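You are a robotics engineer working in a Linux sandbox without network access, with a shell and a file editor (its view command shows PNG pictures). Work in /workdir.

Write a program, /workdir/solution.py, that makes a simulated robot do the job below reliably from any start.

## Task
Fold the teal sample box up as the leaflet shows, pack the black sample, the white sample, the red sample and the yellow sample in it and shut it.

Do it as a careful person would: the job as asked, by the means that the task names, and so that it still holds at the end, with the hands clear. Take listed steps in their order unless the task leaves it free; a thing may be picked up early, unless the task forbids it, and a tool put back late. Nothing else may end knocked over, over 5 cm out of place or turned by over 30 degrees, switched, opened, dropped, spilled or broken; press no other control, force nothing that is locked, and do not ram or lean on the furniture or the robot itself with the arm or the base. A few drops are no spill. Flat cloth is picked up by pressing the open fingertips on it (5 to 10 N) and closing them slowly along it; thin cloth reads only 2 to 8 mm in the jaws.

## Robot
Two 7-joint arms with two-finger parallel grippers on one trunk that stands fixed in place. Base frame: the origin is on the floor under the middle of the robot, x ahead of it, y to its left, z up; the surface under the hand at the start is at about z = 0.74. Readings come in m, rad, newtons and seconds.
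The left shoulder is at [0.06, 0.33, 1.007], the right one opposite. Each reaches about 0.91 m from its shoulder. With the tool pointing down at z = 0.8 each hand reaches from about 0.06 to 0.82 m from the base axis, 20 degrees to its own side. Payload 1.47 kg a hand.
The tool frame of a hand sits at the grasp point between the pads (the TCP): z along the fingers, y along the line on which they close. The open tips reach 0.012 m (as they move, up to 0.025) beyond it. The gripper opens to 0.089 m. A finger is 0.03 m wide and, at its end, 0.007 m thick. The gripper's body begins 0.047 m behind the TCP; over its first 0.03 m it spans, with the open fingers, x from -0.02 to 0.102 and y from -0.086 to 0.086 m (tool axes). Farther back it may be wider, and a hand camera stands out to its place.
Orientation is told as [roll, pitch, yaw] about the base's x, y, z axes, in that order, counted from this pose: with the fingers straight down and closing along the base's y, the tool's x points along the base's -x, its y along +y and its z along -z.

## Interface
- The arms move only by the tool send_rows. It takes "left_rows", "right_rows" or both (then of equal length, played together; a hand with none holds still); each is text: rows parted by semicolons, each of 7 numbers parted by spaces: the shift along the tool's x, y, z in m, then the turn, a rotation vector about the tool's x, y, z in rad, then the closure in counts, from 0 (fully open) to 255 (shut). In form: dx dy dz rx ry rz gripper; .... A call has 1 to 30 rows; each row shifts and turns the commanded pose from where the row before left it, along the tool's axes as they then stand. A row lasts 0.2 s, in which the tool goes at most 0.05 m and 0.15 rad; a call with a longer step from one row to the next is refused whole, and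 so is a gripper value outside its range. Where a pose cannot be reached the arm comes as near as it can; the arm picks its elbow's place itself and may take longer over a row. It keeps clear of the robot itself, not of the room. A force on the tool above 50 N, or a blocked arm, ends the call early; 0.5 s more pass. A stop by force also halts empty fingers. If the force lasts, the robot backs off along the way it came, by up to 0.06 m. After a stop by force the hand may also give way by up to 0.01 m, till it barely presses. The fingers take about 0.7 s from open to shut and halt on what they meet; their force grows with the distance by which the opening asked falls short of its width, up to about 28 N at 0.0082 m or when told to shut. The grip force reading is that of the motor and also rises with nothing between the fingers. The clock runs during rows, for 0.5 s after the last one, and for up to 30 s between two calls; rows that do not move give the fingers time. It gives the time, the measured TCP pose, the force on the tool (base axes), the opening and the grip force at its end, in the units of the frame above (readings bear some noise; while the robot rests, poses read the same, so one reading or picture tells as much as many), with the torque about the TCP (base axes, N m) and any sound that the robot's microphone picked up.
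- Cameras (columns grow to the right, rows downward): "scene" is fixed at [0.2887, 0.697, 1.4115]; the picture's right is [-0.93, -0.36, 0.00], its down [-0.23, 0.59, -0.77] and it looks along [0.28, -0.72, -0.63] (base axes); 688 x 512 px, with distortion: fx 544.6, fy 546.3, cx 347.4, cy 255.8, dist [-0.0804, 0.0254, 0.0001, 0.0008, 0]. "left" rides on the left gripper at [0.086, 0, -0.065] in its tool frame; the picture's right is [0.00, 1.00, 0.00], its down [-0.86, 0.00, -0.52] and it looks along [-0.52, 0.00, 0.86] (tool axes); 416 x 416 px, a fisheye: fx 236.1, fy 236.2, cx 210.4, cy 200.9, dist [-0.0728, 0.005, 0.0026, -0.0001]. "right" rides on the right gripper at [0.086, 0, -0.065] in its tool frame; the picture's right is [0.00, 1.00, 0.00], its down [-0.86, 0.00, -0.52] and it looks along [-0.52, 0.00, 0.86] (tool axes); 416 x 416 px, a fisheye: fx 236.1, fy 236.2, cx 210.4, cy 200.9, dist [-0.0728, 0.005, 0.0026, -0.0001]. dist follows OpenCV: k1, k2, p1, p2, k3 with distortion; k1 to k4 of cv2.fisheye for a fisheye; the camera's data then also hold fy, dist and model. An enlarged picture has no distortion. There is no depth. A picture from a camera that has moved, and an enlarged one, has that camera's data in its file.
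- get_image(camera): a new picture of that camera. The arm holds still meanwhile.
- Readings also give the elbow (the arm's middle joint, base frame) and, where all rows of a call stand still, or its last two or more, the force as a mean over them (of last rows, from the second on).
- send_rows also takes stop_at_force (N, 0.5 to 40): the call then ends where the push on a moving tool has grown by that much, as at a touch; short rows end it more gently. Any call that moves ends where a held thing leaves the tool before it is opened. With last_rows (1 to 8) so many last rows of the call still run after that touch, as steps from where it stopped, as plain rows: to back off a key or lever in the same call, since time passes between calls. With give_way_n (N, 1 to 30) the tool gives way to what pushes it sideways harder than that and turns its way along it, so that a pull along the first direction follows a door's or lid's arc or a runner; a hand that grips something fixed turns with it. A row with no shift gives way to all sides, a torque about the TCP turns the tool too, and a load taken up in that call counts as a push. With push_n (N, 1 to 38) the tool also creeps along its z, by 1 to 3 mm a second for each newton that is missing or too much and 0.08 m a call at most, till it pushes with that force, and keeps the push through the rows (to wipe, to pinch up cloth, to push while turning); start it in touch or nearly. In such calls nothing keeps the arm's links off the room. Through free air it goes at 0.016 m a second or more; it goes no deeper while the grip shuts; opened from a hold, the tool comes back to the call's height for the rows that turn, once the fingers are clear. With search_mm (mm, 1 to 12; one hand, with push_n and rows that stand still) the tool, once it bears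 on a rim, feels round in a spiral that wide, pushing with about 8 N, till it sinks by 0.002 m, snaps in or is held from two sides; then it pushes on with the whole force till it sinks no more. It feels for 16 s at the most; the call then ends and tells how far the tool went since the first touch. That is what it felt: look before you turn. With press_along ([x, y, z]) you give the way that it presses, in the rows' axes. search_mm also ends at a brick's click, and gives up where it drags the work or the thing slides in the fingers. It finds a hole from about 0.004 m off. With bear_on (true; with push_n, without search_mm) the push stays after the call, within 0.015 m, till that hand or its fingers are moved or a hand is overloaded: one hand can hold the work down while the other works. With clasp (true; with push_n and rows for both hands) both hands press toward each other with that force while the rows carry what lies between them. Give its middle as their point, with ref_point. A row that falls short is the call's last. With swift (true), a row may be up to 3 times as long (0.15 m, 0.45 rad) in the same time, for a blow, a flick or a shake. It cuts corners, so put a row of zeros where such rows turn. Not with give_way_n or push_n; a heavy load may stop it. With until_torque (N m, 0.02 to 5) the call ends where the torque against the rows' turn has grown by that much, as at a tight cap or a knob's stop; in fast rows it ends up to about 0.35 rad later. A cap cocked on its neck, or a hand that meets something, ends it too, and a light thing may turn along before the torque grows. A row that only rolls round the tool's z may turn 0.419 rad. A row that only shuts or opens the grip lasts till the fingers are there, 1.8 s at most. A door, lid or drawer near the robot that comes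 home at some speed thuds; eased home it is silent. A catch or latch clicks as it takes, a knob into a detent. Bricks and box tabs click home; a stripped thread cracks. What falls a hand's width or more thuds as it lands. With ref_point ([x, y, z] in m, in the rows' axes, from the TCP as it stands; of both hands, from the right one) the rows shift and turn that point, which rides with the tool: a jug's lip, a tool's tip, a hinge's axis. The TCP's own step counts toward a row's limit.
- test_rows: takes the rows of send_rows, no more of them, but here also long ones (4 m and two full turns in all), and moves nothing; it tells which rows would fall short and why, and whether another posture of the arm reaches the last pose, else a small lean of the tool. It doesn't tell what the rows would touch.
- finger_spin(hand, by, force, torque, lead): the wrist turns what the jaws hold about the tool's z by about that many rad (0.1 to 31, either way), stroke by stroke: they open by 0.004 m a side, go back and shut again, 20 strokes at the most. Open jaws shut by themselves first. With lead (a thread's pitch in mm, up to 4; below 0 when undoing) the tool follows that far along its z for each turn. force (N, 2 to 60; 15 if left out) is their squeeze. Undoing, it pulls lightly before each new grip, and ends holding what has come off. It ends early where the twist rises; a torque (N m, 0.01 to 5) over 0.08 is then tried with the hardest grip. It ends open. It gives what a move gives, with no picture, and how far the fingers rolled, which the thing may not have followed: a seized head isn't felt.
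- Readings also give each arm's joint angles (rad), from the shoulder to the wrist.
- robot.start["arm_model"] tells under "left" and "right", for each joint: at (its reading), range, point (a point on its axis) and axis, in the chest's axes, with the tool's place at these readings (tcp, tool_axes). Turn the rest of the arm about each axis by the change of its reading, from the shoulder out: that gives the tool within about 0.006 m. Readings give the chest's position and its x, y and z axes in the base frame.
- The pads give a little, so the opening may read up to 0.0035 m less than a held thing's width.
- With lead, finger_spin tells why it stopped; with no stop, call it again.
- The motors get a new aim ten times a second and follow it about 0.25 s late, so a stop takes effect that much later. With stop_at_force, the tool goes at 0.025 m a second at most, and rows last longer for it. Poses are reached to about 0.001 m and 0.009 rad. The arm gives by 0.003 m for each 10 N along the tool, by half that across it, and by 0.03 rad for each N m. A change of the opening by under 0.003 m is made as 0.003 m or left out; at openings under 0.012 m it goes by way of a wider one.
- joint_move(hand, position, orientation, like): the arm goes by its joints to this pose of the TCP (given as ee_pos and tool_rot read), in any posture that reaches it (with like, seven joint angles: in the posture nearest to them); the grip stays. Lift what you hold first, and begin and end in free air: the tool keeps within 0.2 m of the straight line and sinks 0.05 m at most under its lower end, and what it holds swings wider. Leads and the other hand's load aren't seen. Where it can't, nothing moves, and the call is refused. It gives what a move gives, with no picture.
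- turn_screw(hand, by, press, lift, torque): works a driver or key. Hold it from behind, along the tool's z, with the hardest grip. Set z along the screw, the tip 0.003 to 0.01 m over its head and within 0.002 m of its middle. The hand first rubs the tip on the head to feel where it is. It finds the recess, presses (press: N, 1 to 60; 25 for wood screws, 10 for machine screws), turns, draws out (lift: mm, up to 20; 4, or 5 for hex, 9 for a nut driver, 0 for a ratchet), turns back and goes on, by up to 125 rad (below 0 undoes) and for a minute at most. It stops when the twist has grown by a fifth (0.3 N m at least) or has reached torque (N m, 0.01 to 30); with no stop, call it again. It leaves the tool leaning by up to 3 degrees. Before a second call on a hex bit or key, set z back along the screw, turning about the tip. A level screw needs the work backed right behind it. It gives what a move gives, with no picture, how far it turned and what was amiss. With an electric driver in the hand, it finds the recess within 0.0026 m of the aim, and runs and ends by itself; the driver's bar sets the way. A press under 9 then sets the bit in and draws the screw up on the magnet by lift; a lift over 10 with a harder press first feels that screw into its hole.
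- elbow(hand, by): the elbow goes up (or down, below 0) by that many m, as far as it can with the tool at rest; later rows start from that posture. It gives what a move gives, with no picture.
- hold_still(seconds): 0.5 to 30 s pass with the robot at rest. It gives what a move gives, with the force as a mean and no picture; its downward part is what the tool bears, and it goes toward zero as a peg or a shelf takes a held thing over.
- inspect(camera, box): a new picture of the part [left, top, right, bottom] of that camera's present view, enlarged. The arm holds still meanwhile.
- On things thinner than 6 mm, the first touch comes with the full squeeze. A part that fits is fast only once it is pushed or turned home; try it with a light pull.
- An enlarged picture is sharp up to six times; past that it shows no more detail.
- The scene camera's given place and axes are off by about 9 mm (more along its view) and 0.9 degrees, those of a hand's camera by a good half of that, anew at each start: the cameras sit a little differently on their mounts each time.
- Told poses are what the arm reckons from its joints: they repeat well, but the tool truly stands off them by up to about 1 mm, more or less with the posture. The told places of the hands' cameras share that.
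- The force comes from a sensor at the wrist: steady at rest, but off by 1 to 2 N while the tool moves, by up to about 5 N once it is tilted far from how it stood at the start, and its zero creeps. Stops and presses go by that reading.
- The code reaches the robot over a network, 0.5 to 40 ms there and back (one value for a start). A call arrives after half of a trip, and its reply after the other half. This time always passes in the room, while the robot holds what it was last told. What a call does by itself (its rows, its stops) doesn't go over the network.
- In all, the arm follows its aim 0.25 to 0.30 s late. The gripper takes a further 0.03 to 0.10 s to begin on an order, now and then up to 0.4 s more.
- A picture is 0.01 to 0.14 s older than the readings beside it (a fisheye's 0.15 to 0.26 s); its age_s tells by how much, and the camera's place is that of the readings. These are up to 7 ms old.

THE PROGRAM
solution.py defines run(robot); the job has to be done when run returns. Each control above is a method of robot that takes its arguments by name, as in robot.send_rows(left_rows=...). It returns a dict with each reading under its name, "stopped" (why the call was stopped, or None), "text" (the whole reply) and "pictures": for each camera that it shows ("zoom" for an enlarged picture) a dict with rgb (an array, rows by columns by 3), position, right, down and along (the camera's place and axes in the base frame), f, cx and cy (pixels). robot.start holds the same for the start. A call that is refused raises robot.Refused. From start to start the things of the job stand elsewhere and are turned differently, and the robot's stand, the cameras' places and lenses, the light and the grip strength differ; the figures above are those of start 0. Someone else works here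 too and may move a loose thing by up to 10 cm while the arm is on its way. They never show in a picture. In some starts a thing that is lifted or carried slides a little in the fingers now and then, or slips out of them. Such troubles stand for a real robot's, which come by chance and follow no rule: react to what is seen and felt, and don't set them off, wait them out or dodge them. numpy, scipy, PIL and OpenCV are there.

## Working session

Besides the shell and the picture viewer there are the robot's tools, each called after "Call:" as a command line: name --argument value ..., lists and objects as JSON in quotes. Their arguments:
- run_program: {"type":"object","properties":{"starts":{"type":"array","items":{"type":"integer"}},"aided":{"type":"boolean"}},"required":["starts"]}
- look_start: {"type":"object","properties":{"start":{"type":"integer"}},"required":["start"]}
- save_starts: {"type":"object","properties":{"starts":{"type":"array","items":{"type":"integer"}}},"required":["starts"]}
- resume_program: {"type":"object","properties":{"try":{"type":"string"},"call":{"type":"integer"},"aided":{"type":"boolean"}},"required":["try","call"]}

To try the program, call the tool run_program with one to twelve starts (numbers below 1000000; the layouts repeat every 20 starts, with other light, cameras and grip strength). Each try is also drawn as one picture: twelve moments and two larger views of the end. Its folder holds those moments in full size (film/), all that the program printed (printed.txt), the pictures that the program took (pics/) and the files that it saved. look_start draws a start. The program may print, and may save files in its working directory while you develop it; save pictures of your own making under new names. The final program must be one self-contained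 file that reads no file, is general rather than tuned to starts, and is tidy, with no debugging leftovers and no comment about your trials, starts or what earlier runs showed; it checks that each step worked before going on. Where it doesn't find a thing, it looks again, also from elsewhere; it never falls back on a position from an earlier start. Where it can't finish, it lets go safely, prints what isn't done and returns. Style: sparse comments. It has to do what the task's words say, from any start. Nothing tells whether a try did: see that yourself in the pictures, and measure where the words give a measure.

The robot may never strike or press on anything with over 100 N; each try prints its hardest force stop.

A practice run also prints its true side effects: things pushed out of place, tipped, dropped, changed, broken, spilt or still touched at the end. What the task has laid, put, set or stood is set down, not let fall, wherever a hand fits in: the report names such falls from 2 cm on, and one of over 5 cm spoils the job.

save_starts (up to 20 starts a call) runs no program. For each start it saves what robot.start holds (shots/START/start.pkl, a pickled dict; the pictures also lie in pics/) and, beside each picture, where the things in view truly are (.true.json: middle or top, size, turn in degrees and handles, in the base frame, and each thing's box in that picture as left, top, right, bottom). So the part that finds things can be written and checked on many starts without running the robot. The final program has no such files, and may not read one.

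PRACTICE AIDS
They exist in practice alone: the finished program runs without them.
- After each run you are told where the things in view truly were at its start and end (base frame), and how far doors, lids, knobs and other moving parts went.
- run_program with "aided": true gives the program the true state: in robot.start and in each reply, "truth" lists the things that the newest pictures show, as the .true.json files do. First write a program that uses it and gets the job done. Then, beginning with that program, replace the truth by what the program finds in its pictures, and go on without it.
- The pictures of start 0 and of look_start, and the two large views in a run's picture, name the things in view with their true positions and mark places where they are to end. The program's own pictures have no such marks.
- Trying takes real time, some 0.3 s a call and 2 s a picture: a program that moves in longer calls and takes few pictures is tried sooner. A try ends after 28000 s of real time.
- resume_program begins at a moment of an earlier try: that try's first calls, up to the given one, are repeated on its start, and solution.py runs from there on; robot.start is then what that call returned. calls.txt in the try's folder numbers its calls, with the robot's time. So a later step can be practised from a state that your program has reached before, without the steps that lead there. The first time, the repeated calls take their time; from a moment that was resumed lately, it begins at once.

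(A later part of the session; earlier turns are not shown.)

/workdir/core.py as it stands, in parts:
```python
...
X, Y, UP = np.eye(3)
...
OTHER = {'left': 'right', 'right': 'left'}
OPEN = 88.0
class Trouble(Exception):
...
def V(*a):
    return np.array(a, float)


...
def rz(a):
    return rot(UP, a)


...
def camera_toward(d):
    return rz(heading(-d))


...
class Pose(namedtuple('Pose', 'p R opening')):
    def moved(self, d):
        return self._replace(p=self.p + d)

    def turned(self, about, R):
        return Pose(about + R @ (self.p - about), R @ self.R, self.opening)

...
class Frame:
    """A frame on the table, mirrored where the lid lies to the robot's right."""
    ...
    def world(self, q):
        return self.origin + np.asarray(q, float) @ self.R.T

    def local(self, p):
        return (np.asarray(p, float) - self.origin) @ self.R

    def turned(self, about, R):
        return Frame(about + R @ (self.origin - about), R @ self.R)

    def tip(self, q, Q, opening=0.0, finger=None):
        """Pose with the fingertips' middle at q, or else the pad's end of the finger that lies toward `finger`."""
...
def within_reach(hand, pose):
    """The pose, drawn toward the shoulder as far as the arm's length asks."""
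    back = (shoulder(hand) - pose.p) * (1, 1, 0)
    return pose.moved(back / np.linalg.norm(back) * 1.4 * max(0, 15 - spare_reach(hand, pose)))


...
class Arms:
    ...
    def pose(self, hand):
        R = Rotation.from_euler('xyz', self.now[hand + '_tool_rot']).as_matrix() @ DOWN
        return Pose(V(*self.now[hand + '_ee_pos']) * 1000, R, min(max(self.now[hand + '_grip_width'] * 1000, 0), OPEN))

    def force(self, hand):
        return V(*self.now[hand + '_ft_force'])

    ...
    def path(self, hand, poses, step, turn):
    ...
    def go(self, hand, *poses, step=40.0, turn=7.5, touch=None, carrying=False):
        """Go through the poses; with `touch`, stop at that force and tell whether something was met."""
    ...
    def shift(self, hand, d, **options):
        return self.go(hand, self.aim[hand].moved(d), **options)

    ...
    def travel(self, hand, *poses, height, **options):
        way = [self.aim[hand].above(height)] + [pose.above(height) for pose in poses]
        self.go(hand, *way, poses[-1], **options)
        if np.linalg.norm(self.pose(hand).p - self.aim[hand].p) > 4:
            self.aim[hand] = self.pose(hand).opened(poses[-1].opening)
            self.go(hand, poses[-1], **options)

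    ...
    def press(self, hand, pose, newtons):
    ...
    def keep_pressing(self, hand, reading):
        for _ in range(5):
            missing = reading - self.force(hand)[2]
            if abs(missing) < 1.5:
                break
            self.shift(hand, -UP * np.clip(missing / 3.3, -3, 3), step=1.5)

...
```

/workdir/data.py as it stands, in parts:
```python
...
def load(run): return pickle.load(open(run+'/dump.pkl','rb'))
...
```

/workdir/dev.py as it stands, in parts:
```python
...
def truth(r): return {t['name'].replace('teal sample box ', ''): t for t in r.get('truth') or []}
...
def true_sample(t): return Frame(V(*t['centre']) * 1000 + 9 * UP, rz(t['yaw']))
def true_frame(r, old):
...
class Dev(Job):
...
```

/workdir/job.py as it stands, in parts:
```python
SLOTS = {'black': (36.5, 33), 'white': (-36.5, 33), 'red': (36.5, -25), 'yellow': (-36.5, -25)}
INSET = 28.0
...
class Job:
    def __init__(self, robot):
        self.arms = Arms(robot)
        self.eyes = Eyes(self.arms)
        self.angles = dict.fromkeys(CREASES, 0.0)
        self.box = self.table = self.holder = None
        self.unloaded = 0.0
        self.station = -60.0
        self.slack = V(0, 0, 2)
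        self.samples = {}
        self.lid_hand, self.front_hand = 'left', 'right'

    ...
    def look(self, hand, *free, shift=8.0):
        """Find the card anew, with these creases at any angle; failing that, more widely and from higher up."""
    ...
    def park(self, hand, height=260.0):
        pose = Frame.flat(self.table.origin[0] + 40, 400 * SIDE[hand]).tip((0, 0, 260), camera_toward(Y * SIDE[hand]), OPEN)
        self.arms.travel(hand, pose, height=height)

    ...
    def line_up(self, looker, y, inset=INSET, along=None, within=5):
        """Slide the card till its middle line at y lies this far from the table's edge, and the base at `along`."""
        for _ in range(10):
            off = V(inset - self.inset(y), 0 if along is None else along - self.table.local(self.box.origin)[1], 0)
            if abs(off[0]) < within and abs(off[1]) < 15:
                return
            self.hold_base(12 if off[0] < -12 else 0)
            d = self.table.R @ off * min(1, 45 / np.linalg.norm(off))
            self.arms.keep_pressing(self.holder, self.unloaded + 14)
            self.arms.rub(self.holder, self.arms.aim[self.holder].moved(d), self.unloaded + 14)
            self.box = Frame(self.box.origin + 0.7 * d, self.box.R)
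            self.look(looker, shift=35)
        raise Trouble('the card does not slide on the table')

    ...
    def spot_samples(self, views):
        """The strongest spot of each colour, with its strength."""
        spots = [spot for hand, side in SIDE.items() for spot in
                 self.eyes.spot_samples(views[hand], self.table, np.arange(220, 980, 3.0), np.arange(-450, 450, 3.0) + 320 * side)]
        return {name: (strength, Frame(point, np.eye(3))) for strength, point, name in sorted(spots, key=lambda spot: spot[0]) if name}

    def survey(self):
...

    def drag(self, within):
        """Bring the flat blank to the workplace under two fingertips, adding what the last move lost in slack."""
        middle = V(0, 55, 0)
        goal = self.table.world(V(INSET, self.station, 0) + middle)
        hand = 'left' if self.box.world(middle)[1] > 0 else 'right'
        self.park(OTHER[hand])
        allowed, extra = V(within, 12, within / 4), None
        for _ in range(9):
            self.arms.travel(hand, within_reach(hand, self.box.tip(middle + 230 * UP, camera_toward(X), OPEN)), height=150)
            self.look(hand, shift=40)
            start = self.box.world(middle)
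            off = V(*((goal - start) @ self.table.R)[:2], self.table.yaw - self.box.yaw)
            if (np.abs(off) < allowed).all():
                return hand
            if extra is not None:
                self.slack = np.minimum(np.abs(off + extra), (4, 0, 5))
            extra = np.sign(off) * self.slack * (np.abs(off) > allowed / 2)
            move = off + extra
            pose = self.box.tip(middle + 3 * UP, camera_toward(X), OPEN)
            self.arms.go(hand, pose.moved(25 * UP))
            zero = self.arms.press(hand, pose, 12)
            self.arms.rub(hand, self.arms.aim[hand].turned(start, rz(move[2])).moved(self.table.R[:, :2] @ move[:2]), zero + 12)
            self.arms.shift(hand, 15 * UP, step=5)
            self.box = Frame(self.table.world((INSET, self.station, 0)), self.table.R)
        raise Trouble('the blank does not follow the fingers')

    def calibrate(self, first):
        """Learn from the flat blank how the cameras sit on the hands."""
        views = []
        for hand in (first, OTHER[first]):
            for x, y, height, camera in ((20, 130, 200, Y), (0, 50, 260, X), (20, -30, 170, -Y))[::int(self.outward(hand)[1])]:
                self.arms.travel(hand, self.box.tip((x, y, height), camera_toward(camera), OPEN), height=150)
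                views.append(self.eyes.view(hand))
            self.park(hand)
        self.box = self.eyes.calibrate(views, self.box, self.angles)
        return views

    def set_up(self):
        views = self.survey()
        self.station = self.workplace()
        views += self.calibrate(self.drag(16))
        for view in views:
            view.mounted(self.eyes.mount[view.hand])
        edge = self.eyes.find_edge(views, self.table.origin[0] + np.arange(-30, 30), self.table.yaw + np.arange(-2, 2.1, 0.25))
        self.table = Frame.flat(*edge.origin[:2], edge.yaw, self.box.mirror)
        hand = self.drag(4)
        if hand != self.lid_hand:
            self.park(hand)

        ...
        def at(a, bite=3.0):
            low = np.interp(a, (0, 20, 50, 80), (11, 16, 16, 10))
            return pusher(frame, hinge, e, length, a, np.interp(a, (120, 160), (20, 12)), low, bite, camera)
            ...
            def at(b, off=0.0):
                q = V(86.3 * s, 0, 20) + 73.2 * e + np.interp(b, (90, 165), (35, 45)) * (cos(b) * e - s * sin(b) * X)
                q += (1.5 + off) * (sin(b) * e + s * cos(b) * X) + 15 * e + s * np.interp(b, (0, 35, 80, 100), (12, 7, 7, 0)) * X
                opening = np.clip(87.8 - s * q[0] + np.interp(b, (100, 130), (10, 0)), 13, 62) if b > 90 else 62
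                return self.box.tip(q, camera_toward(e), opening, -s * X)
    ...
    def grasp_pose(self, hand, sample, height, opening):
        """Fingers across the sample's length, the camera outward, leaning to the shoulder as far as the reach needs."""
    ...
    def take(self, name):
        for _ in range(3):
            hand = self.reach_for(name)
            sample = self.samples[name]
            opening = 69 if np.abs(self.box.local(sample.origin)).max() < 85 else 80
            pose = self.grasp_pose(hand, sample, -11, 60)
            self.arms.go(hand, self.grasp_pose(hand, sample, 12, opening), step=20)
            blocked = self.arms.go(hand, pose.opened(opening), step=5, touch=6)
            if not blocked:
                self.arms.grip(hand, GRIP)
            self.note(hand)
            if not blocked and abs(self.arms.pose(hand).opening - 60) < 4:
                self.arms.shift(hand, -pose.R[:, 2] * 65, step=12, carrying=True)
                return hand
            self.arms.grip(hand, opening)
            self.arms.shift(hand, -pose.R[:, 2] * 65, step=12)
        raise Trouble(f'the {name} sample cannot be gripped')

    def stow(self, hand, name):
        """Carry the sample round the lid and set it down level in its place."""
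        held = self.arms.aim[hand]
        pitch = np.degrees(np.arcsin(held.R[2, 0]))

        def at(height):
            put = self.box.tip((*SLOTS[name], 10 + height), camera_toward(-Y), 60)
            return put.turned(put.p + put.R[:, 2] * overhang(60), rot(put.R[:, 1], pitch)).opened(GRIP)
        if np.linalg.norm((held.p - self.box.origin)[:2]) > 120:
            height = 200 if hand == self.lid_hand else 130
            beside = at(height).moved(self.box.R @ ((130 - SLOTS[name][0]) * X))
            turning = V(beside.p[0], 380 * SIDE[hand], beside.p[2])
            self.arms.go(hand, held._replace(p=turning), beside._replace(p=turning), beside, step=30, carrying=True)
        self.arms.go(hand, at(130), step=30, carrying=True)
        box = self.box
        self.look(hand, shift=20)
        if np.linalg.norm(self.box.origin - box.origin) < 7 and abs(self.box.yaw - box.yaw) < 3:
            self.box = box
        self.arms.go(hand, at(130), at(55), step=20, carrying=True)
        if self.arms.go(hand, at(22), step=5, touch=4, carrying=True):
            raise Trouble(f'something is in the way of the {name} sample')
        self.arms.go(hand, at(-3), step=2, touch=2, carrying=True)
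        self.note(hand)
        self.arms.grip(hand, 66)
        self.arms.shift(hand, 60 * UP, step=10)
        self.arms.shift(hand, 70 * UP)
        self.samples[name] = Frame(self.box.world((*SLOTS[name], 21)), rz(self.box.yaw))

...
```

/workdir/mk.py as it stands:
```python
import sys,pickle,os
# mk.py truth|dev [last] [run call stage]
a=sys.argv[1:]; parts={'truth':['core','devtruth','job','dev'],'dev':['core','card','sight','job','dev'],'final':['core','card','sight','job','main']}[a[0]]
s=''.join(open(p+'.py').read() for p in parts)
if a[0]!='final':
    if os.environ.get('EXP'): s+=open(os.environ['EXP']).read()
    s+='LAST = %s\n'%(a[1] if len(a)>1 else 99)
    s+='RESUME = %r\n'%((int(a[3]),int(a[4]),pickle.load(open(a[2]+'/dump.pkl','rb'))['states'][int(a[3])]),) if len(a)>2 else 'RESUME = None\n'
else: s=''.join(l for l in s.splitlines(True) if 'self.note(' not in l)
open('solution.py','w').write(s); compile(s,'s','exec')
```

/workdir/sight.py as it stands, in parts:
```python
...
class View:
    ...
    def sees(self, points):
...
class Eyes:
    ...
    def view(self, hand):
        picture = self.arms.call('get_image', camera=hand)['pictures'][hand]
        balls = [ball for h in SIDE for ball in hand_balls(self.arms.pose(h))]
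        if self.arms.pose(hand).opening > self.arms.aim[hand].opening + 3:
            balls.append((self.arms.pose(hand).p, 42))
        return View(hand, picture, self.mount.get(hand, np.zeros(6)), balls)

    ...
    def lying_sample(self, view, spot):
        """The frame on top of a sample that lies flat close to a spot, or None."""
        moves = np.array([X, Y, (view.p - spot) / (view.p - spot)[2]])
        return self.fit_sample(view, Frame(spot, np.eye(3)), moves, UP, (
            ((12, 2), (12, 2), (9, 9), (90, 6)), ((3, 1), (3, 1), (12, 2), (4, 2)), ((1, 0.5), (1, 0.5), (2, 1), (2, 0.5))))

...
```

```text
  13 in159 y-110 32.5 e(4.1 3.1 -0.3) s0.99  | 
  45 in75 y-91 22.4 e(4.7 1.4 -0.5) s0.97  | 
  70 in47 y-86 15.6 e(4.5 2.3 -0.5) s0.96  | 
  93 in36 y-80 12.1 e(5.3 3.3 -0.3) s0.97  | 
  114 in31 y-77 10.3 e(4.8 4.1 -0.6) s0.98  | 
  136 in30 y-77 10.0 e(5.3 4.4 -0.2) s0.98  | 
  155 in29 y-76 9.8 e(5.4 3.7 -0.5) s0.98  | 
  175 in29 y-74 9.5 e(5.5 3.5 -0.3) s0.98  | 
  193 in29 y-75 9.3 e(5.8 3.7 -0.6) s0.98  | 
TROUBLE 209 the blank does not follow the fingers ['set_up', 'set_up', 'drag']

start 35: the program ran to its end; ended at 460 s after 294 calls; force stops 0; side effects: none; picture: runs/047_start35/film.png
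truly, at the start (base frame, m): teal sample box middle [0.499, -0.054, 0.741], turned 29.0 degrees; black sample middle [0.688, 0.377, 0.761], turned 124.0 degrees; teal sample box inside top [0.498, -0.052, 0.743], turned 29.0 degrees; white sample middle [0.609, 0.323, 0.761], turned 124.0 degrees; red sample middle [0.499, -0.526, 0.761], turned 19.0 degrees; yellow sample middle [0.467, -0.436, 0.761], turned 19.0 degrees; teal sample box lid middle [0.405, 0.118, 0.741], turned to -0.0 degrees (shut 90.0, open 0.0); teal sample box left lid wing middle [0.315, 0.073, 0.741], turned to 0.0 degrees (shut 90.0, open 0.0); teal sample box back wall middle [0.451, 0.035, 0.741], turned to -0.0 degrees (shut 90.0, open 0.0); teal sample box lid flap middle [0.361, 0.198, 0.741], turned to 0.0 degrees (shut 90.0, open 0.0); teal sample box left front ear middle [0.451, -0.197, 0.741], turned to -0.0 degrees (shut 90.0, open 0.0); teal sample box left back ear middle [0.354, -0.019, 0.741], turned to 0.0 degrees (shut 90.0, open 0.0); teal sample box right lid wing middle [0.491, 0.169, 0.741], turned to 0.0 degrees (shut 90.0, open 0.0); teal sample box left side middle [0.402, -0.107, 0.741], turned to 0.0 degrees (shut 90.0, open 0.0); teal sample box right back ear middle [0.548, 0.087, 0.741], turned to 0.0 degrees (shut 90.0, open 0.0); teal sample box wall top middle [0.561, -0.166, 0.741], turned to -0.0 degrees (shut 90.0, open 0.0)
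truly, at the end (base frame, m): teal sample box middle [0.458, -0.061, 0.741], turned 1.0 degrees; black sample middle [0.493, -0.032, 0.752], turned 0.0 degrees; teal sample box inside top [0.458, -0.059, 0.743], turned 1.0 degrees; white sample middle [0.421, -0.03, 0.752], turned 1.0 degrees; red sample middle [0.493, -0.087, 0.752], turned 1.0 degrees; yellow sample middle [0.42, -0.087, 0.752], turned 1.0 degrees; parts board middle [0.483, -0.481, 0.746], turned 19.0 degrees; teal sample box lid flap middle [0.455, 0.226, 0.741], turned to 0.0 degrees (shut 90.0, open 0.0); teal sample box inner wall middle [0.46, -0.216, 0.742], turned to -0.0 degrees (shut 90.0, open 0.0); teal sample box wall top middle [0.46, -0.189, 0.742], turned to -0.0 degrees (shut 90.0, open 0.0); teal sample box left front ear middle [0.349, -0.165, 0.742], turned to 0.0 degrees (shut 90.0, open 0.0); teal sample box front wall middle [0.46, -0.162, 0.742], turned to 0.1 degrees (shut 90.0, open 0.0); parts board middle [0.649, 0.35, 0.746], turned 124.0 degrees; teal sample box left lid wing middle [0.356, 0.137, 0.742], turned to 0.0 degrees (shut 90.0, open 0.0); teal sample box lid middle [0.456, 0.135, 0.742], turned to -0.0 degrees (shut 90.0, open 0.0); teal sample box right front ear middle [0.57, -0.162, 0.742], turned to 0.0 degrees (shut 90.0, open 0.0)
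truly, parts that move: teal sample box lid turns from 90 (shut) to 0 (open) degrees: -0 at the start, -0 to -0 on the way, -0 at the end; teal sample box left lid wing turns from 90 (shut) to 0 (open) degrees: 0 at the start, 0 to 0 on the way, 0 at the end; teal sample box back wall turns from 90 (shut) to 0 (open) degrees: -0 at the start, -0 to -0 on the way, 0 at the end; teal sample box lid flap turns from 90 (shut) to 0 (open) degrees: 0 at the start, 0 to 0 on the way, 0 at the end; teal sample box left front ear turns from 90 (shut) to 0 (open) degrees: -0 at the start, -0 to -0 on the way, 0 at the end; teal sample box left back ear turns from 90 (shut) to 0 (open) degrees: 0 at the start, 0 to 0.1 on the way, 0.1 at the end; teal sample box right lid wing turns from 90 (shut) to 0 (open) degrees: 0 at the start, 0 to 0 on the way, 0 at the end; teal sample box left side turns from 90 (shut) to 0 (open) degrees: 0 at the start, 0 to 0 on the way, 0 at the end
[0] set @0
  edge 342.6 1.00 {'b': 11, 'w': 8, 'r': 3, 'y': 3}
  13 in153 y-55 28.4 e(-1.1 2.6 0.7) s0.99  | 
  43 in71 y-64 17.5 e(-0.4 3.9 0.5) s0.98  | 
  67 in44 y-65 8.7 e(0.8 3.5 0.6) s0.98  | 
  85 in30 y-62 2.9 e(0.9 4.0 0.7) s0.98  | 
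  102 in22 y-66 3.1 e(-0.6 -0.8 0.1) s0.98  | 
  120 in28 y-62 1.8 e(0.4 1.1 -0.1) s0.98  | 
  136 in28 y-61 1.8 e(0.4 0.8 -0.1) s0.98  | 
  151 in26 y-61 1.3 e(0.6 0.8 -0.2) s0.98  | 
  166 in26 y-60 1.2 e(0.6 1.3 -0.3) s0.99  | 
  180 in28 y-59 0.7 e(0.4 1.0 -0.2) s0.99  | 
  edge 349.6 0.25 station -60 {'l': [3.9, -0.6, 6.9, -0.4, 0.2, 0.6], 'r': [4.1, -2.2, 0.5, -0.3, -0.9, 0.4]}
[1] in @181
  200 in66 y-63 0.6 e(-0.1 0.5 -0.3) s0.99  | 
  211 in107 y-63 0.2 e(0.4 0.3 -0.3) s0.97  | 
[2] packing the black sample @214
  220 (6 calls) moved 10 e [-0.   1.1  0. ] 0 1.7
  *223  F[0 1 1] w60.1
  228 in109 y-60 0.1 e(0.4 2.0 -0.4) s0.99  | 
  *231  F[0 0 0] w60.1
   held 223:[ 0  2 16]/0 225:[ 1  0 16]/0 231:[ 0  0 20]/0
[35. 31. 20.]
  lies [35. 30. 12.] 0 0
[3] packing the white sample @236
  240 (4 calls) moved 8 e [-0.5 -0.5 -2. ] 0 1.5
  *243  F[0 0 0] w60.1
  248 in109 y-59 0.2 e(1.2 2.4 -0.3) s0.99  | 
  *251  F[0 0 0] w60.1
   held 243:[ 1  0 16]/0 245:[ 1  0 19]/1 252:[ 1  0 22]/0
[-37.  34.  23.]
  lies [-36.  32.  12.] 1 0
[4] packing the red sample @256
  260 (4 calls) moved 3 e [ 0.4 -0.5  0. ] 1 1.7
  *263  F[1 0 0] w60.1
  267 in106 y-62 0.3 e(-1.9 -0.0 -0.2) s1.00  | 
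  *270  F[0 0 0] w60.1
   held 263:[-1  0 19]/0 265:[ 0  1 25]/0
[ 33. -28.  25.]
  lies [ 36. -25.  12.] 1 0
[5] packing the yellow sample @275
  279 (4 calls) moved 2 e [ 0.9 -0.4  0. ] 1 1.6
  *282  F[1 0 0] w60.1
  286 in106 y-61 0.3 e(-1.9 0.5 -0.2) s1.00  | 
  *289  F[ 0 -1  0] w60.1
   held 282:[-1  0 19]/0 290:[ 0  0 21]/0
[-39. -20.  24.]
  lies [-37. -25.  12.] 1 0
DONE 294

start 21: the program ran to its end; ended at 366 s after 228 calls; force stops 0; side effects: none; picture: runs/047_start21/film.png
truly, at the start (base frame, m): teal sample box middle [0.588, -0.136, 0.741], turned 7.0 degrees; black sample middle [0.697, 0.398, 0.761], turned 151.0 degrees; teal sample box inside top [0.588, -0.135, 0.743], turned 7.0 degrees; white sample middle [0.651, 0.314, 0.761], turned 151.0 degrees; red sample middle [0.76, -0.378, 0.761], turned 123.0 degrees; yellow sample middle [0.679, -0.429, 0.761], turned 123.0 degrees; teal sample box left lid wing middle [0.465, 0.05, 0.741], turned to 0.0 degrees (shut 90.0, open 0.0); teal sample box inner wall middle [0.606, -0.29, 0.741], turned to 0.0 degrees (shut 90.0, open 0.0); teal sample box wall top middle [0.603, -0.263, 0.741], turned to -0.0 degrees (shut 90.0, open 0.0); teal sample box lid flap middle [0.554, 0.149, 0.741], turned to 0.0 degrees (shut 90.0, open 0.0); teal sample box front wall middle [0.6, -0.236, 0.741], turned to -0.0 degrees (shut 90.0, open 0.0); teal sample box left front ear middle [0.49, -0.251, 0.741], turned to -0.0 degrees (shut 90.0, open 0.0); teal sample box lid middle [0.565, 0.059, 0.741], turned to 0.0 degrees (shut 90.0, open 0.0); teal sample box left back ear middle [0.466, -0.05, 0.741], turned to 0.0 degrees (shut 90.0, open 0.0); teal sample box right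 front ear middle [0.71, -0.225, 0.741], turned to -0.0 degrees (shut 90.0, open 0.0); parts board middle [0.719, -0.404, 0.746], turned 123.0 degrees
truly, at the end (base frame, m): teal sample box middle [0.51, -0.06, 0.741], turned 1.0 degrees; black sample middle [0.544, -0.031, 0.752], turned 1.0 degrees; teal sample box inside top [0.51, -0.058, 0.743], turned 1.0 degrees; white sample middle [0.472, -0.03, 0.752], turned 1.0 degrees; red sample middle [0.548, -0.087, 0.752], turned -179.0 degrees; yellow sample middle [0.471, -0.088, 0.752], turned -179.0 degrees; teal sample box lid flap middle [0.504, 0.227, 0.741], turned to 0.0 degrees (shut 90.0, open 0.0); teal sample box inner wall middle [0.513, -0.215, 0.742], turned to -0.0 degrees (shut 90.0, open 0.0); teal sample box wall top middle [0.512, -0.188, 0.742], turned to -0.0 degrees (shut 90.0, open 0.0); parts board middle [0.674, 0.356, 0.746], turned 151.0 degrees; teal sample box left front ear middle [0.401, -0.164, 0.742], turned to 0.1 degrees (shut 90.0, open 0.0); teal sample box front wall middle [0.512, -0.16, 0.742], turned to 0.1 degrees (shut 90.0, open 0.0); teal sample box left lid wing middle [0.405, 0.137, 0.742], turned to 0.0 degrees (shut 90.0, open 0.0); teal sample box lid middle [0.506, 0.137, 0.742], turned to -0.0 degrees (shut 90.0, open 0.0); parts board middle [0.719, -0.403, 0.746], turned 122.0 degrees; teal sample box right front ear middle [0.622, -0.16, 0.742], turned to 0.0 degrees (shut 90.0, open 0.0)
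truly, parts that move: teal sample box left lid wing turns from 90 (shut) to 0 (open) degrees: 0 at the start, 0 to 0 on the way, 0 at the end; teal sample box inner wall turns from 90 (shut) to 0 (open) degrees: 0 at the start, 0 to 0 on the way, -0 at the end; teal sample box wall top turns from 90 (shut) to 0 (open) degrees: -0 at the start, -0 to -0 on the way, -0 at the end; teal sample box lid flap turns from 90 (shut) to 0 (open) degrees: 0 at the start, 0 to 0 on the way, 0 at the end; teal sample box front wall turns from 90 (shut) to 0 (open) degrees: -0 at the start, -0 to 0.1 on the way, 0.1 at the end; teal sample box left front ear turns from 90 (shut) to 0 (open) degrees: -0 at the start, -0 to 0.1 on the way, 0.1 at the end; teal sample box lid turns from 90 (shut) to 0 (open) degrees: 0 at the start, 0 to 0 on the way, -0 at the end; teal sample box left back ear turns from 90 (shut) to 0 (open) degrees: 0 at the start, 0 to 0 on the way, 0 at the end
[0] set @0
  edge 399.4 0.00 {'b': 7, 'w': 6, 'r': 6, 'y': 4}
  13 in191 y-139 6.6 e(2.5 -3.6 -0.4) s0.99  | 
  50 in52 y-73 5.6 e(3.2 -4.2 -0.3) s0.98  | 
  68 in32 y-68 2.5 e(3.1 -4.1 -0.5) s0.99  | 
  85 in29 y-64 2.5 e(-0.7 -0.3 -0.4) s0.99  | 
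  102 in26 y-65 2.1 e(-0.9 -1.1 -0.1) s0.99  | 
  117 in28 y-62 1.0 e(-1.2 -1.5 -0.1) s0.99  | 
  edge 398.3 0.00 station -60 {'l': [-1.9, 2.8, 1.2, -0.6, -0.1, -0.0], 'r': [-1.1, 3.5, -6.7, 0.1, -0.2, -0.1]}
[1] in @118
  136 in68 y-64 1.0 e(-1.4 -1.1 -0.1) s0.99  | 
  147 in109 y-63 0.9 e(-1.5 -1.4 -0.2) s0.98  | 
[2] packing the black sample @150
  154 (4 calls) moved 8 e [-0.9 -0.5  1. ] 0 1.6
  *157  F[-1  0  0] w60.1
  162 in110 y-58 0.8 e(-1.7 1.5 -0.3) s0.99  | 
  *165  F[0 0 0] w60.1
   held 157:[ 0  0 18]/0
[34. 33. 19.]
  lies [37. 32. 12.] 0 0
[3] packing the white sample @170
  174 (4 calls) moved 9 e [-2.3 -1.6  0. ] 0 1.7
  *177  F[-1  0  0] w60.1
  182 in110 y-60 0.8 e(-1.4 0.0 -0.3) s0.99  | 
  *185  F[ 0 -1 -2] w60.1
   held 177:[ 2  0 19]/0 186:[ 1 -1 23]/0
[-35.  35.  22.]
  lies [-35.  33.  12.] 0 0
[4] packing the red sample @190
  194 (4 calls) moved 5 e [-2.5  1.  -2. ] 0 1.2
  *197  F[ 1  1 -1] w60.1
  201 in110 y-61 0.9 e(-1.5 -1.3 -0.2) s1.00  | 
  *204  F[ 0  1 -1] w60.1
   held 197:[-1  0 17]/0 199:[ 0 -1 17]/1
[ 33. -28.  25.]
  lies [ 37. -25.  12.] 0 0
[5] packing the yellow sample @209
  213 (4 calls) moved 4 e [-2.2  1.   0. ] 0 1.4
  *216  F[0 0 0] w60.1
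  220 in109 y-61 1.0 e(-2.0 -1.4 -0.1) s0.99  | 
  *223  F[0 0 0] w60.1
   held 216:[ 0  0 18]/0
[-42. -26.  22.]
  lies [-36. -25.  12.] 0 0
DONE 228

start 23: the program ran to its end; ended at 331 s after 196 calls; force stops 0; side effects: none; picture: runs/047_start23/film.png
truly, at the start (base frame, m): teal sample box middle [0.577, 0.066, 0.741], turned 4.0 degrees; black sample middle [0.709, 0.544, 0.761], turned 120.0 degrees; teal sample box inside top [0.577, 0.067, 0.743], turned 4.0 degrees; white sample middle [0.625, 0.496, 0.761], turned 120.0 degrees; red sample middle [0.632, -0.313, 0.761], turned -101.0 degrees; yellow sample middle [0.726, -0.332, 0.761], turned -101.0 degrees; teal sample box left front ear middle [0.475, -0.045, 0.741], turned to -0.0 degrees (shut 90.0, open 0.0); teal sample box left side middle [0.467, 0.057, 0.741], turned to 0.0 degrees (shut 90.0, open 0.0); teal sample box wall top middle [0.587, -0.062, 0.741], turned to -0.0 degrees (shut 90.0, open 0.0); teal sample box inner wall middle [0.589, -0.089, 0.741], turned to 0.0 degrees (shut 90.0, open 0.0); teal sample box front wall middle [0.585, -0.035, 0.741], turned to -0.0 degrees (shut 90.0, open 0.0); teal sample box left back ear middle [0.459, 0.157, 0.741], turned to 0.0 degrees (shut 90.0, open 0.0)
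truly, at the end (base frame, m): teal sample box middle [0.51, -0.061, 0.741], turned 1.0 degrees; black sample middle [0.551, -0.029, 0.752], turned 1.0 degrees; teal sample box inside top [0.51, -0.059, 0.743], turned 1.0 degrees; white sample middle [0.473, -0.032, 0.752], turned 1.0 degrees; red sample middle [0.546, -0.088, 0.752], turned -179.0 degrees; yellow sample middle [0.473, -0.09, 0.752], turned -179.0 degrees; teal sample box lid flap middle [0.506, 0.226, 0.741], turned to 0.0 degrees (shut 90.0, open 0.0); teal sample box inner wall middle [0.513, -0.216, 0.742], turned to -0.0 degrees (shut 90.0, open 0.0); teal sample box wall top middle [0.513, -0.189, 0.742], turned to -0.0 degrees (shut 90.0, open 0.0); teal sample box left front ear middle [0.402, -0.165, 0.742], turned to 0.0 degrees (shut 90.0, open 0.0); parts board middle [0.679, -0.323, 0.746], turned -101.0 degrees; teal sample box front wall middle [0.512, -0.162, 0.742], turned to 0.1 degrees (shut 90.0, open 0.0); parts board middle [0.667, 0.52, 0.746], turned 120.0 degrees; teal sample box left lid wing middle [0.407, 0.137, 0.742], turned to 0.0 degrees (shut 90.0, open 0.0); teal sample box lid middle [0.507, 0.135, 0.742], turned to -0.0 degrees (shut 90.0, open 0.0); teal sample box right front ear middle [0.623, -0.162, 0.742], turned to 0.0 degrees (shut 90.0, open 0.0)
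truly, parts that move: teal sample box left front ear turns from 90 (shut) to 0 (open) degrees: -0 at the start, -0 to -0 on the way, 0 at the end; teal sample box left side turns from 90 (shut) to 0 (open) degrees: 0 at the start, 0 to 0 on the way, 0 at the end; teal sample box wall top turns from 90 (shut) to 0 (open) degrees: -0 at the start, -0 to -0 on the way, -0 at the end; teal sample box inner wall turns from 90 (shut) to 0 (open) degrees: 0 at the start, 0 to 0 on the way, -0 at the end; teal sample box front wall turns from 90 (shut) to 0 (open) degrees: -0 at the start, -0 to 0.1 on the way, 0.1 at the end; teal sample box left back ear turns from 90 (shut) to 0 (open) degrees: 0 at the start, 0 to 0 on the way, 0 at the end; teal sample box lid flap turns from 90 (shut) to 0 (open) degrees: 0 at the start, 0 to 0 on the way, 0 at the end; teal sample box left lid wing turns from 90 (shut) to 0 (open) degrees: 0 at the start, 0 to 0 on the way, 0 at the end
[0] set @0
  edge 398.2 1.00 {'b': 2, 'w': 2, 'r': 8, 'y': 10}
  12 in176 y67 3.2 e(-3.7 4.6 -0.2) s0.99  | 
  48 in46 y-42 -1.7 e(-2.9 4.3 -0.3) s0.99  | 
  64 in25 y-58 -0.4 e(-3.8 3.8 -0.5) s0.98  | 
  81 in28 y-61 0.8 e(0.6 0.0 -0.2) s0.99  | 
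  edge 400.0 0.00 station -60 {'l': [3.2, -2.9, 2.3, 0.1, 0.2, -0.3], 'r': [4.4, -2.2, 1.4, -0.4, -0.0, 0.4]}
[1] in @82
  101 in69 y-64 1.0 e(0.4 0.5 -0.1) s1.00  | 
  113 in110 y-62 0.8 e(0.5 0.2 0.1) s0.98  | 
[2] packing the black sample @116
  122 (6 calls) moved 2 e [-1.7 -1.8 -2. ] 0 1.6
  *125  F[0 0 0] w60.1
  130 in110 y-60 1.1 e(0.1 0.7 -0.0) s0.97  | 
  *133  F[0 0 0] w60.1
   held 125:[ 2 -1 17]/0
[36. 33. 23.]
  lies [37. 33. 12.] 0 0
[3] packing the white sample @138
  142 (4 calls) moved 2 e [-1.3 -1.7 -1. ] 0 1.6
  *145  F[0 0 0] w60.1
  150 in109 y-61 1.0 e(-1.3 -0.0 -0.1) s0.98  | 
  *153  F[0 0 0] w60.1
   held 145:[ 2  0 18]/0
[-37.  30.  22.]
  lies [-36.  31.  12.] 0 0
[4] packing the red sample @158
  162 (4 calls) moved 9 e [-0.7 -1.1 -1. ] 0 1.3
  *165  F[-1  0  0] w60.1
  169 in110 y-61 0.9 e(-0.5 -0.1 -0.2) s1.00  | 
  *172  F[0 0 0] w60.1
   held 165:[ 0  0 18]/0
[ 34. -27.  23.]
  lies [ 36. -26.  12.] 0 0
[5] packing the yellow sample @177
  181 (4 calls) moved 11 e [-0.6 -1.4  0. ] 0 1.3
  *184  F[-1  0  1] w60.1
  188 in111 y-60 0.9 e(0.4 0.7 -0.2) s1.00  | 
  *191  F[-1  0  0] w60.1
   held 184:[ 2  0 19]/0 192:[ 2  0 22]/0
[-37. -28.  24.]
  lies [-37. -27.  12.] 0 0
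DONE 196
```

```bash
cd /workdir
cat > x4.py <<'EOF'
def _exp(s):
    s.survey(); A = s.arms; hand = 'right'; s.park('left')
    A.travel(hand, within_reach(hand, s.box.tip((0, 55, 230), camera_toward(X), OPEN)), height=150); s.eyes.view(hand)
    def B(): return true_frame(A.now, s.box)
    for spot, cam, N_, moves in (((0, 55), X, 12, (((0, 0), 10, 5, 1), ((0, 50), -10, 5, 1), ((0, -50), -10, 15, 3), ((-50, 0), -10, 15, 3), ((50, 0), 10, 40, 7))),
                           ((0, 55), X, 24, (((0, 50), -10, 15, 3), ((0, -50), 10, 15, 3))),
                           ((0, 55), X, 6, (((0, 50), -10, 15, 3), ((0, -50), 10, 15, 3))),
                           ((0, 100), -Y, 12, (((0, 0), -10, 5, 1), ((0, 40), -15, 10, 4), ((0, -40), 15, 10, 4)))):
        b = B(); pose = b.tip((*spot, 3), camera_toward(cam), OPEN); A.travel(hand, pose.moved(25 * UP), height=40); z = A.press(hand, pose, N_)
        for d, t, step, turn in moves:
            b = B(); c = A.aim[hand].p; q = b.local(c); A.keep_pressing(hand, z + N_)
            A.go(hand, A.aim[hand].turned(c, rz(t)).moved(b.R @ V(*d, 0)), step=step, turn=turn); e = B()
            print(spot, N_, d, t, step, '->', np.round(b.local(e.world(q)) - q)[:2], round(e.yaw - b.yaw, 1), np.round(A.force(hand)))
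        A.shift(hand, 20 * UP, step=5)
Dev.stages = lambda s: [('x', lambda: _exp(s))]
EOF
EXP=x4.py python3 mk.py dev
```

```text
(no output)
```

Call:
run_program --starts '[30]' --aided true

```text
start 30: the program ran to its end; ended at 129 s after 82 calls; force stops 0; side effects: none; picture: runs/048_start30/film.png
truly, at the start (base frame, m): teal sample box middle [0.507, -0.115, 0.741], turned 33.0 degrees; black sample middle [0.544, 0.305, 0.761], turned -82.0 degrees; teal sample box inside top [0.506, -0.113, 0.743], turned 33.0 degrees; white sample middle [0.639, 0.319, 0.761], turned -82.0 degrees; red sample middle [0.646, -0.419, 0.761], turned -81.0 degrees; yellow sample middle [0.741, -0.405, 0.761], turned -81.0 degrees; teal sample box inner wall middle [0.591, -0.245, 0.741], turned to -0.0 degrees (shut 90.0, open 0.0); teal sample box wall top middle [0.576, -0.222, 0.741], turned to -0.0 degrees (shut 90.0, open 0.0); teal sample box front wall middle [0.562, -0.199, 0.741], turned to -0.0 degrees (shut 90.0, open 0.0); teal sample box left front ear middle [0.469, -0.26, 0.741], turned to -0.0 degrees (shut 90.0, open 0.0); teal sample box right lid wing middle [0.483, 0.107, 0.741], turned to 0.0 degrees (shut 90.0, open 0.0); teal sample box right front ear middle [0.655, -0.141, 0.741], turned to -0.0 degrees (shut 90.0, open 0.0); teal sample box lid middle [0.401, 0.051, 0.741], turned to -0.0 degrees (shut 90.0, open 0.0); teal sample box lid flap middle [0.351, 0.127, 0.741], turned to 0.0 degrees (shut 90.0, open 0.0); parts board middle [0.693, -0.412, 0.746], turned -81.0 degrees; teal sample box right back ear middle [0.546, 0.03, 0.741], turned to 0.0 degrees (shut 90.0, open 0.0)
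truly, at the end (base frame, m): teal sample box middle [0.475, -0.126, 0.742], turned 25.0 degrees; black sample middle [0.544, 0.305, 0.761], turned -82.0 degrees; teal sample box inside top [0.475, -0.125, 0.743], turned 25.0 degrees; white sample middle [0.639, 0.319, 0.761], turned -82.0 degrees; red sample middle [0.646, -0.419, 0.761], turned -81.0 degrees; yellow sample middle [0.741, -0.405, 0.761], turned -81.0 degrees; teal sample box back wall middle [0.433, -0.035, 0.742], turned to -0.0 degrees (shut 90.0, open 0.0); teal sample box lid middle [0.393, 0.052, 0.741], turned to 0.0 degrees (shut 90.0, open 0.0); teal sample box right back ear middle [0.534, 0.011, 0.742], turned to 0.1 degrees (shut 90.0, open 0.0); teal sample box left back ear middle [0.333, -0.081, 0.742], turned to 0.1 degrees (shut 90.0, open 0.0); teal sample box right lid wing middle [0.483, 0.097, 0.742], turned to 0.1 degrees (shut 90.0, open 0.0); teal sample box left lid wing middle [0.301, 0.013, 0.742], turned to 0.1 degrees (shut 90.0, open 0.0); teal sample box right side middle [0.576, -0.08, 0.742], turned to 0.1 degrees (shut 90.0, open 0.0); teal sample box left side middle [0.375, -0.172, 0.742], turned to 0.1 degrees (shut 90.0, open 0.0); teal sample box lid flap middle [0.355, 0.135, 0.742], turned to 0.0 degrees (shut 90.0, open 0.0); teal sample box front wall middle [0.518, -0.218, 0.742], turned to -0.0 degrees (shut 90.0, open 0.0)
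truly, parts that move: teal sample box inner wall turns from 90 (shut) to 0 (open) degrees: -0 at the start, -0 to -0 on the way, -0 at the end; teal sample box wall top turns from 90 (shut) to 0 (open) degrees: -0 at the start, -0 to -0 on the way, 0 at the end; teal sample box front wall turns from 90 (shut) to 0 (open) degrees: -0 at the start, -0 to 0.2 on the way, -0 at the end; teal sample box left front ear turns from 90 (shut) to 0 (open) degrees: -0 at the start, -0 to -0 on the way, -0 at the end; teal sample box right lid wing turns from 90 (shut) to 0 (open) degrees: 0 at the start, 0 to 0.1 on the way, 0.1 at the end; teal sample box right front ear turns from 90 (shut) to 0 (open) degrees: -0 at the start, -0 to -0 on the way, -0 at the end; teal sample box lid turns from 90 (shut) to 0 (open) degrees: -0 at the start, -0 to -0 on the way, 0 at the end; teal sample box lid flap turns from 90 (shut) to 0 (open) degrees: 0 at the start, 0 to 0 on the way, 0 at the end
[0] x @0
  edge 349.7 0.00 {'b': 12, 'w': 10, 'r': 7, 'y': 8}
(0, 55) 12 (0, 0) 10 5 -> [-0. -0.] 0.0 [ 1.  1. 10.]
(0, 55) 12 (0, 50) -10 5 -> [-3. 26.] -2.9 [ 2. -4. 14.]
(0, 55) 12 (0, -50) -10 15 -> [  2. -29.] -5.1 [-2.  2. 15.]
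(0, 55) 12 (-50, 0) -10 15 -> [-38.   2.] -2.2 [3. 2. 8.]
(0, 55) 12 (50, 0) 10 40 -> [35. -1.] 2.2 [-4. -1.  9.]
(0, 55) 24 (0, 50) -10 15 -> [ 1. 30.] -3.0 [ 5. -7. 26.]
(0, 55) 24 (0, -50) 10 15 -> [ -3. -21.] 3.9 [-1.  8. 20.]
(0, 55) 6 (0, 50) -10 15 -> [-1. 25.] -3.6 [ 1. -2.  4.]
(0, 55) 6 (0, -50) 10 15 -> [ -1. -24.] 3.2 [-1.  2.  4.]
(0, 100) 12 (0, 0) -10 5 -> [-0. -0.] 0.0 [-0.  1.  9.]
(0, 100) 12 (0, 40) -15 10 -> [-2. 30.] -8.4 [ 2. -3. 11.]
(0, 100) 12 (0, -40) 15 10 -> [ -5. -28.] 8.0 [-1.  3.  7.]
DONE 82
```

```bash
cd /workdir && python3 - <<'EOF'
s=open('job.py').read()
a=s.index('    def drag(self'); b=s.index('    def calibrate(self')
s=s[:a]+'''    def drag(self, within, skew):
        """Bring the flat blank to the workplace under two fingertips; it turns with them only while it slides."""
        middle = V(0, 55, 0)
        hand = 'left' if self.box.world(middle)[1] > 0 else 'right'
        self.park(OTHER[hand])
        twist = yaw = 0
        for _ in range(10):
            self.arms.travel(hand, within_reach(hand, self.box.tip(middle + 230 * UP, camera_toward(X), OPEN)), height=150)
            self.look(hand, shift=40)
            if abs(twist) > 3:
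                self.follows = np.clip((self.follows + 2 * (self.box.yaw - yaw) / twist) / 3, 0.25, 1)
            start, yaw, turn = self.box.world(middle), self.box.yaw, self.table.yaw - self.box.yaw
            off = V(INSET + np.clip(4 * abs(turn) - 60, 0, 100), self.station, 0) + middle - self.table.local(start)
            if abs(off[0]) < within and abs(off[1]) < 14 and abs(turn) < skew:
                return hand
            move, twist = self.table.R @ (off + np.clip(0.3 * off, -6, 6)), np.clip(turn / self.follows, -55, 55)
            pose = self.box.tip(middle + 3 * UP, camera_toward(X), OPEN)
            self.arms.go(hand, pose.moved(25 * UP))
            self.arms.press(hand, pose, 13)
            legs = 2 + int(abs(twist) / 9)
            sway = self.box.R @ Y * min(4 * abs(twist), 25)
            way = [self.arms.aim[hand].turned(start, rz(twist * k / legs)).moved(move * k / legs + sway * (-1) ** k * (k < legs))
                   for k in range(1, legs + 1)]
            self.arms.go(hand, *way, way[-1].moved(15 * UP), step=12, turn=3)
            self.box = self.box.turned(start, rz(twist * self.follows)).moved(0.75 * move)
        raise Trouble('the blank does not follow the fingers')

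'''+s[b:]
s=s.replace("        self.slack = V(0, 0, 2)\n","        self.follows = 0.6\n").replace("self.drag(16)","self.drag(18, 5)").replace("self.drag(4)","self.drag(4.5, 1.5)")
s=s.replace("self.box = Frame(self.box.origin + 0.7 * d, self.box.R)","self.box = self.box.moved(0.7 * d)")
s=s.replace("            beside = at(height).moved(self.box.R @ ((130 - SLOTS[name][0]) * X))\n","            beside = within_reach(hand, at(height).moved(self.box.R @ ((130 - SLOTS[name][0]) * X)))\n")
s=s.replace('''            pose = self.grasp_pose(hand, sample, -11, 60)
''','''            slant = np.hypot(*self.grasp_pose(hand, sample, 0, 60).R[:2, 2])
            pose = self.grasp_pose(hand, sample, 14 * slant - 14.5, 60)
''')
s=s.replace("put = self.box.tip((*SLOTS[name], 10 + height)","put = self.box.tip((*SLOTS[name], 7 + height)")
open('job.py','w').write(s)
s=open('core.py').read()
s=s.replace('''    def turned(self, about, R):
        return Frame(''','''    def moved(self, d):
        return Frame(self.origin + d, self.R)

    def turned(self, about, R):
        return Frame(''')
open('core.py','w').write(s)
EOF
python3 - <<'EOF'
import re
for r in ('047_start58','047_start35','047_start23'):
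    import pickle,numpy as np,sys
    sys.path.insert(0,'/workdir')
    import os; os.chdir('/workdir')
    from sv import *
    d=load('runs/'+r); P=d['pics']; st=d['states']; E.mount=pickle.loads(st[max(st)])['mount']; TB=Frame(*pickle.loads(st[max(st)])['table'])
    for n in sorted(P):
        p=P[n]
        if p['stage'].startswith('packing the black') and truth(p).get('black sample',{}).get('centre',[0,0,9])[2]<0.762 and p['poses']['left'][0][1]>200:
            v=view(p); tr=true_sample(truth(p)['black sample']); sp=np.arange(-170,171,2.5)
            S=E.spot_samples([v],TB,tr.origin[0]+sp,tr.origin[1]+sp); f=E.lying_sample(v,tr.origin)
            print(r,n,np.round(v.p-tr.origin),[(round(float(a),1),int(np.linalg.norm(b-tr.origin)),c) for a,b,c in S[:3]],np.round(E.last,2),v.sees(tr.origin[None]))
EOF
```

```text
047_start58 233 [-27.  81. 171.] [(4.1, 5, 'black'), (2.6, 104, 'white'), (2.2, 50, 'black')] 0.96 [ True]
047_start58 235 [ 43.  52. 124.] [(3.7, 99, 'white'), (3.1, 48, 'black'), (2.9, 35, 'black')] 1.05 [ True]
047_start58 237 [-38.  50. 263.] [(6.1, 97, 'white'), (4.6, 3, 'black'), (1.6, 50, 'white')] 1.25 [ True]
047_start58 239 [ 49.  46. 114.] [(3.9, 8, 'black'), (3.4, 99, 'white'), (3.1, 48, 'black')] 1.26 [ True]
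047_start35 216 [  0.  91. 176.] [(3.6, 97, 'white'), (3.6, 3, 'black'), (2.0, 49, 'black')] 0.72 [ True]
047_start35 218 [-70.  92. 246.] [(4.6, 95, 'white'), (4.4, 5, 'black'), (1.6, 56, 'black')] 1.48 [ True]
047_start35 220 [ 75.  41. 103.] [(4.0, 2, 'black'), (3.8, 52, 'black'), (3.7, 104, 'white')] 1.65 [ True]
047_start23 118 [  1.  87. 182.] [(4.5, 3, 'black'), (4.2, 98, 'white'), (2.6, 49, 'black')] 0.9 [ True]
047_start23 120 [-69.  87. 251.] [(6.0, 97, 'white'), (4.8, 5, 'black'), (1.6, 53, 'white')] 1.38 [ True]
047_start23 122 [ 73.  44. 110.] [(4.2, 3, 'black'), (4.1, 100, 'white'), (3.0, 53, 'black')] 1.56 [ True]
```

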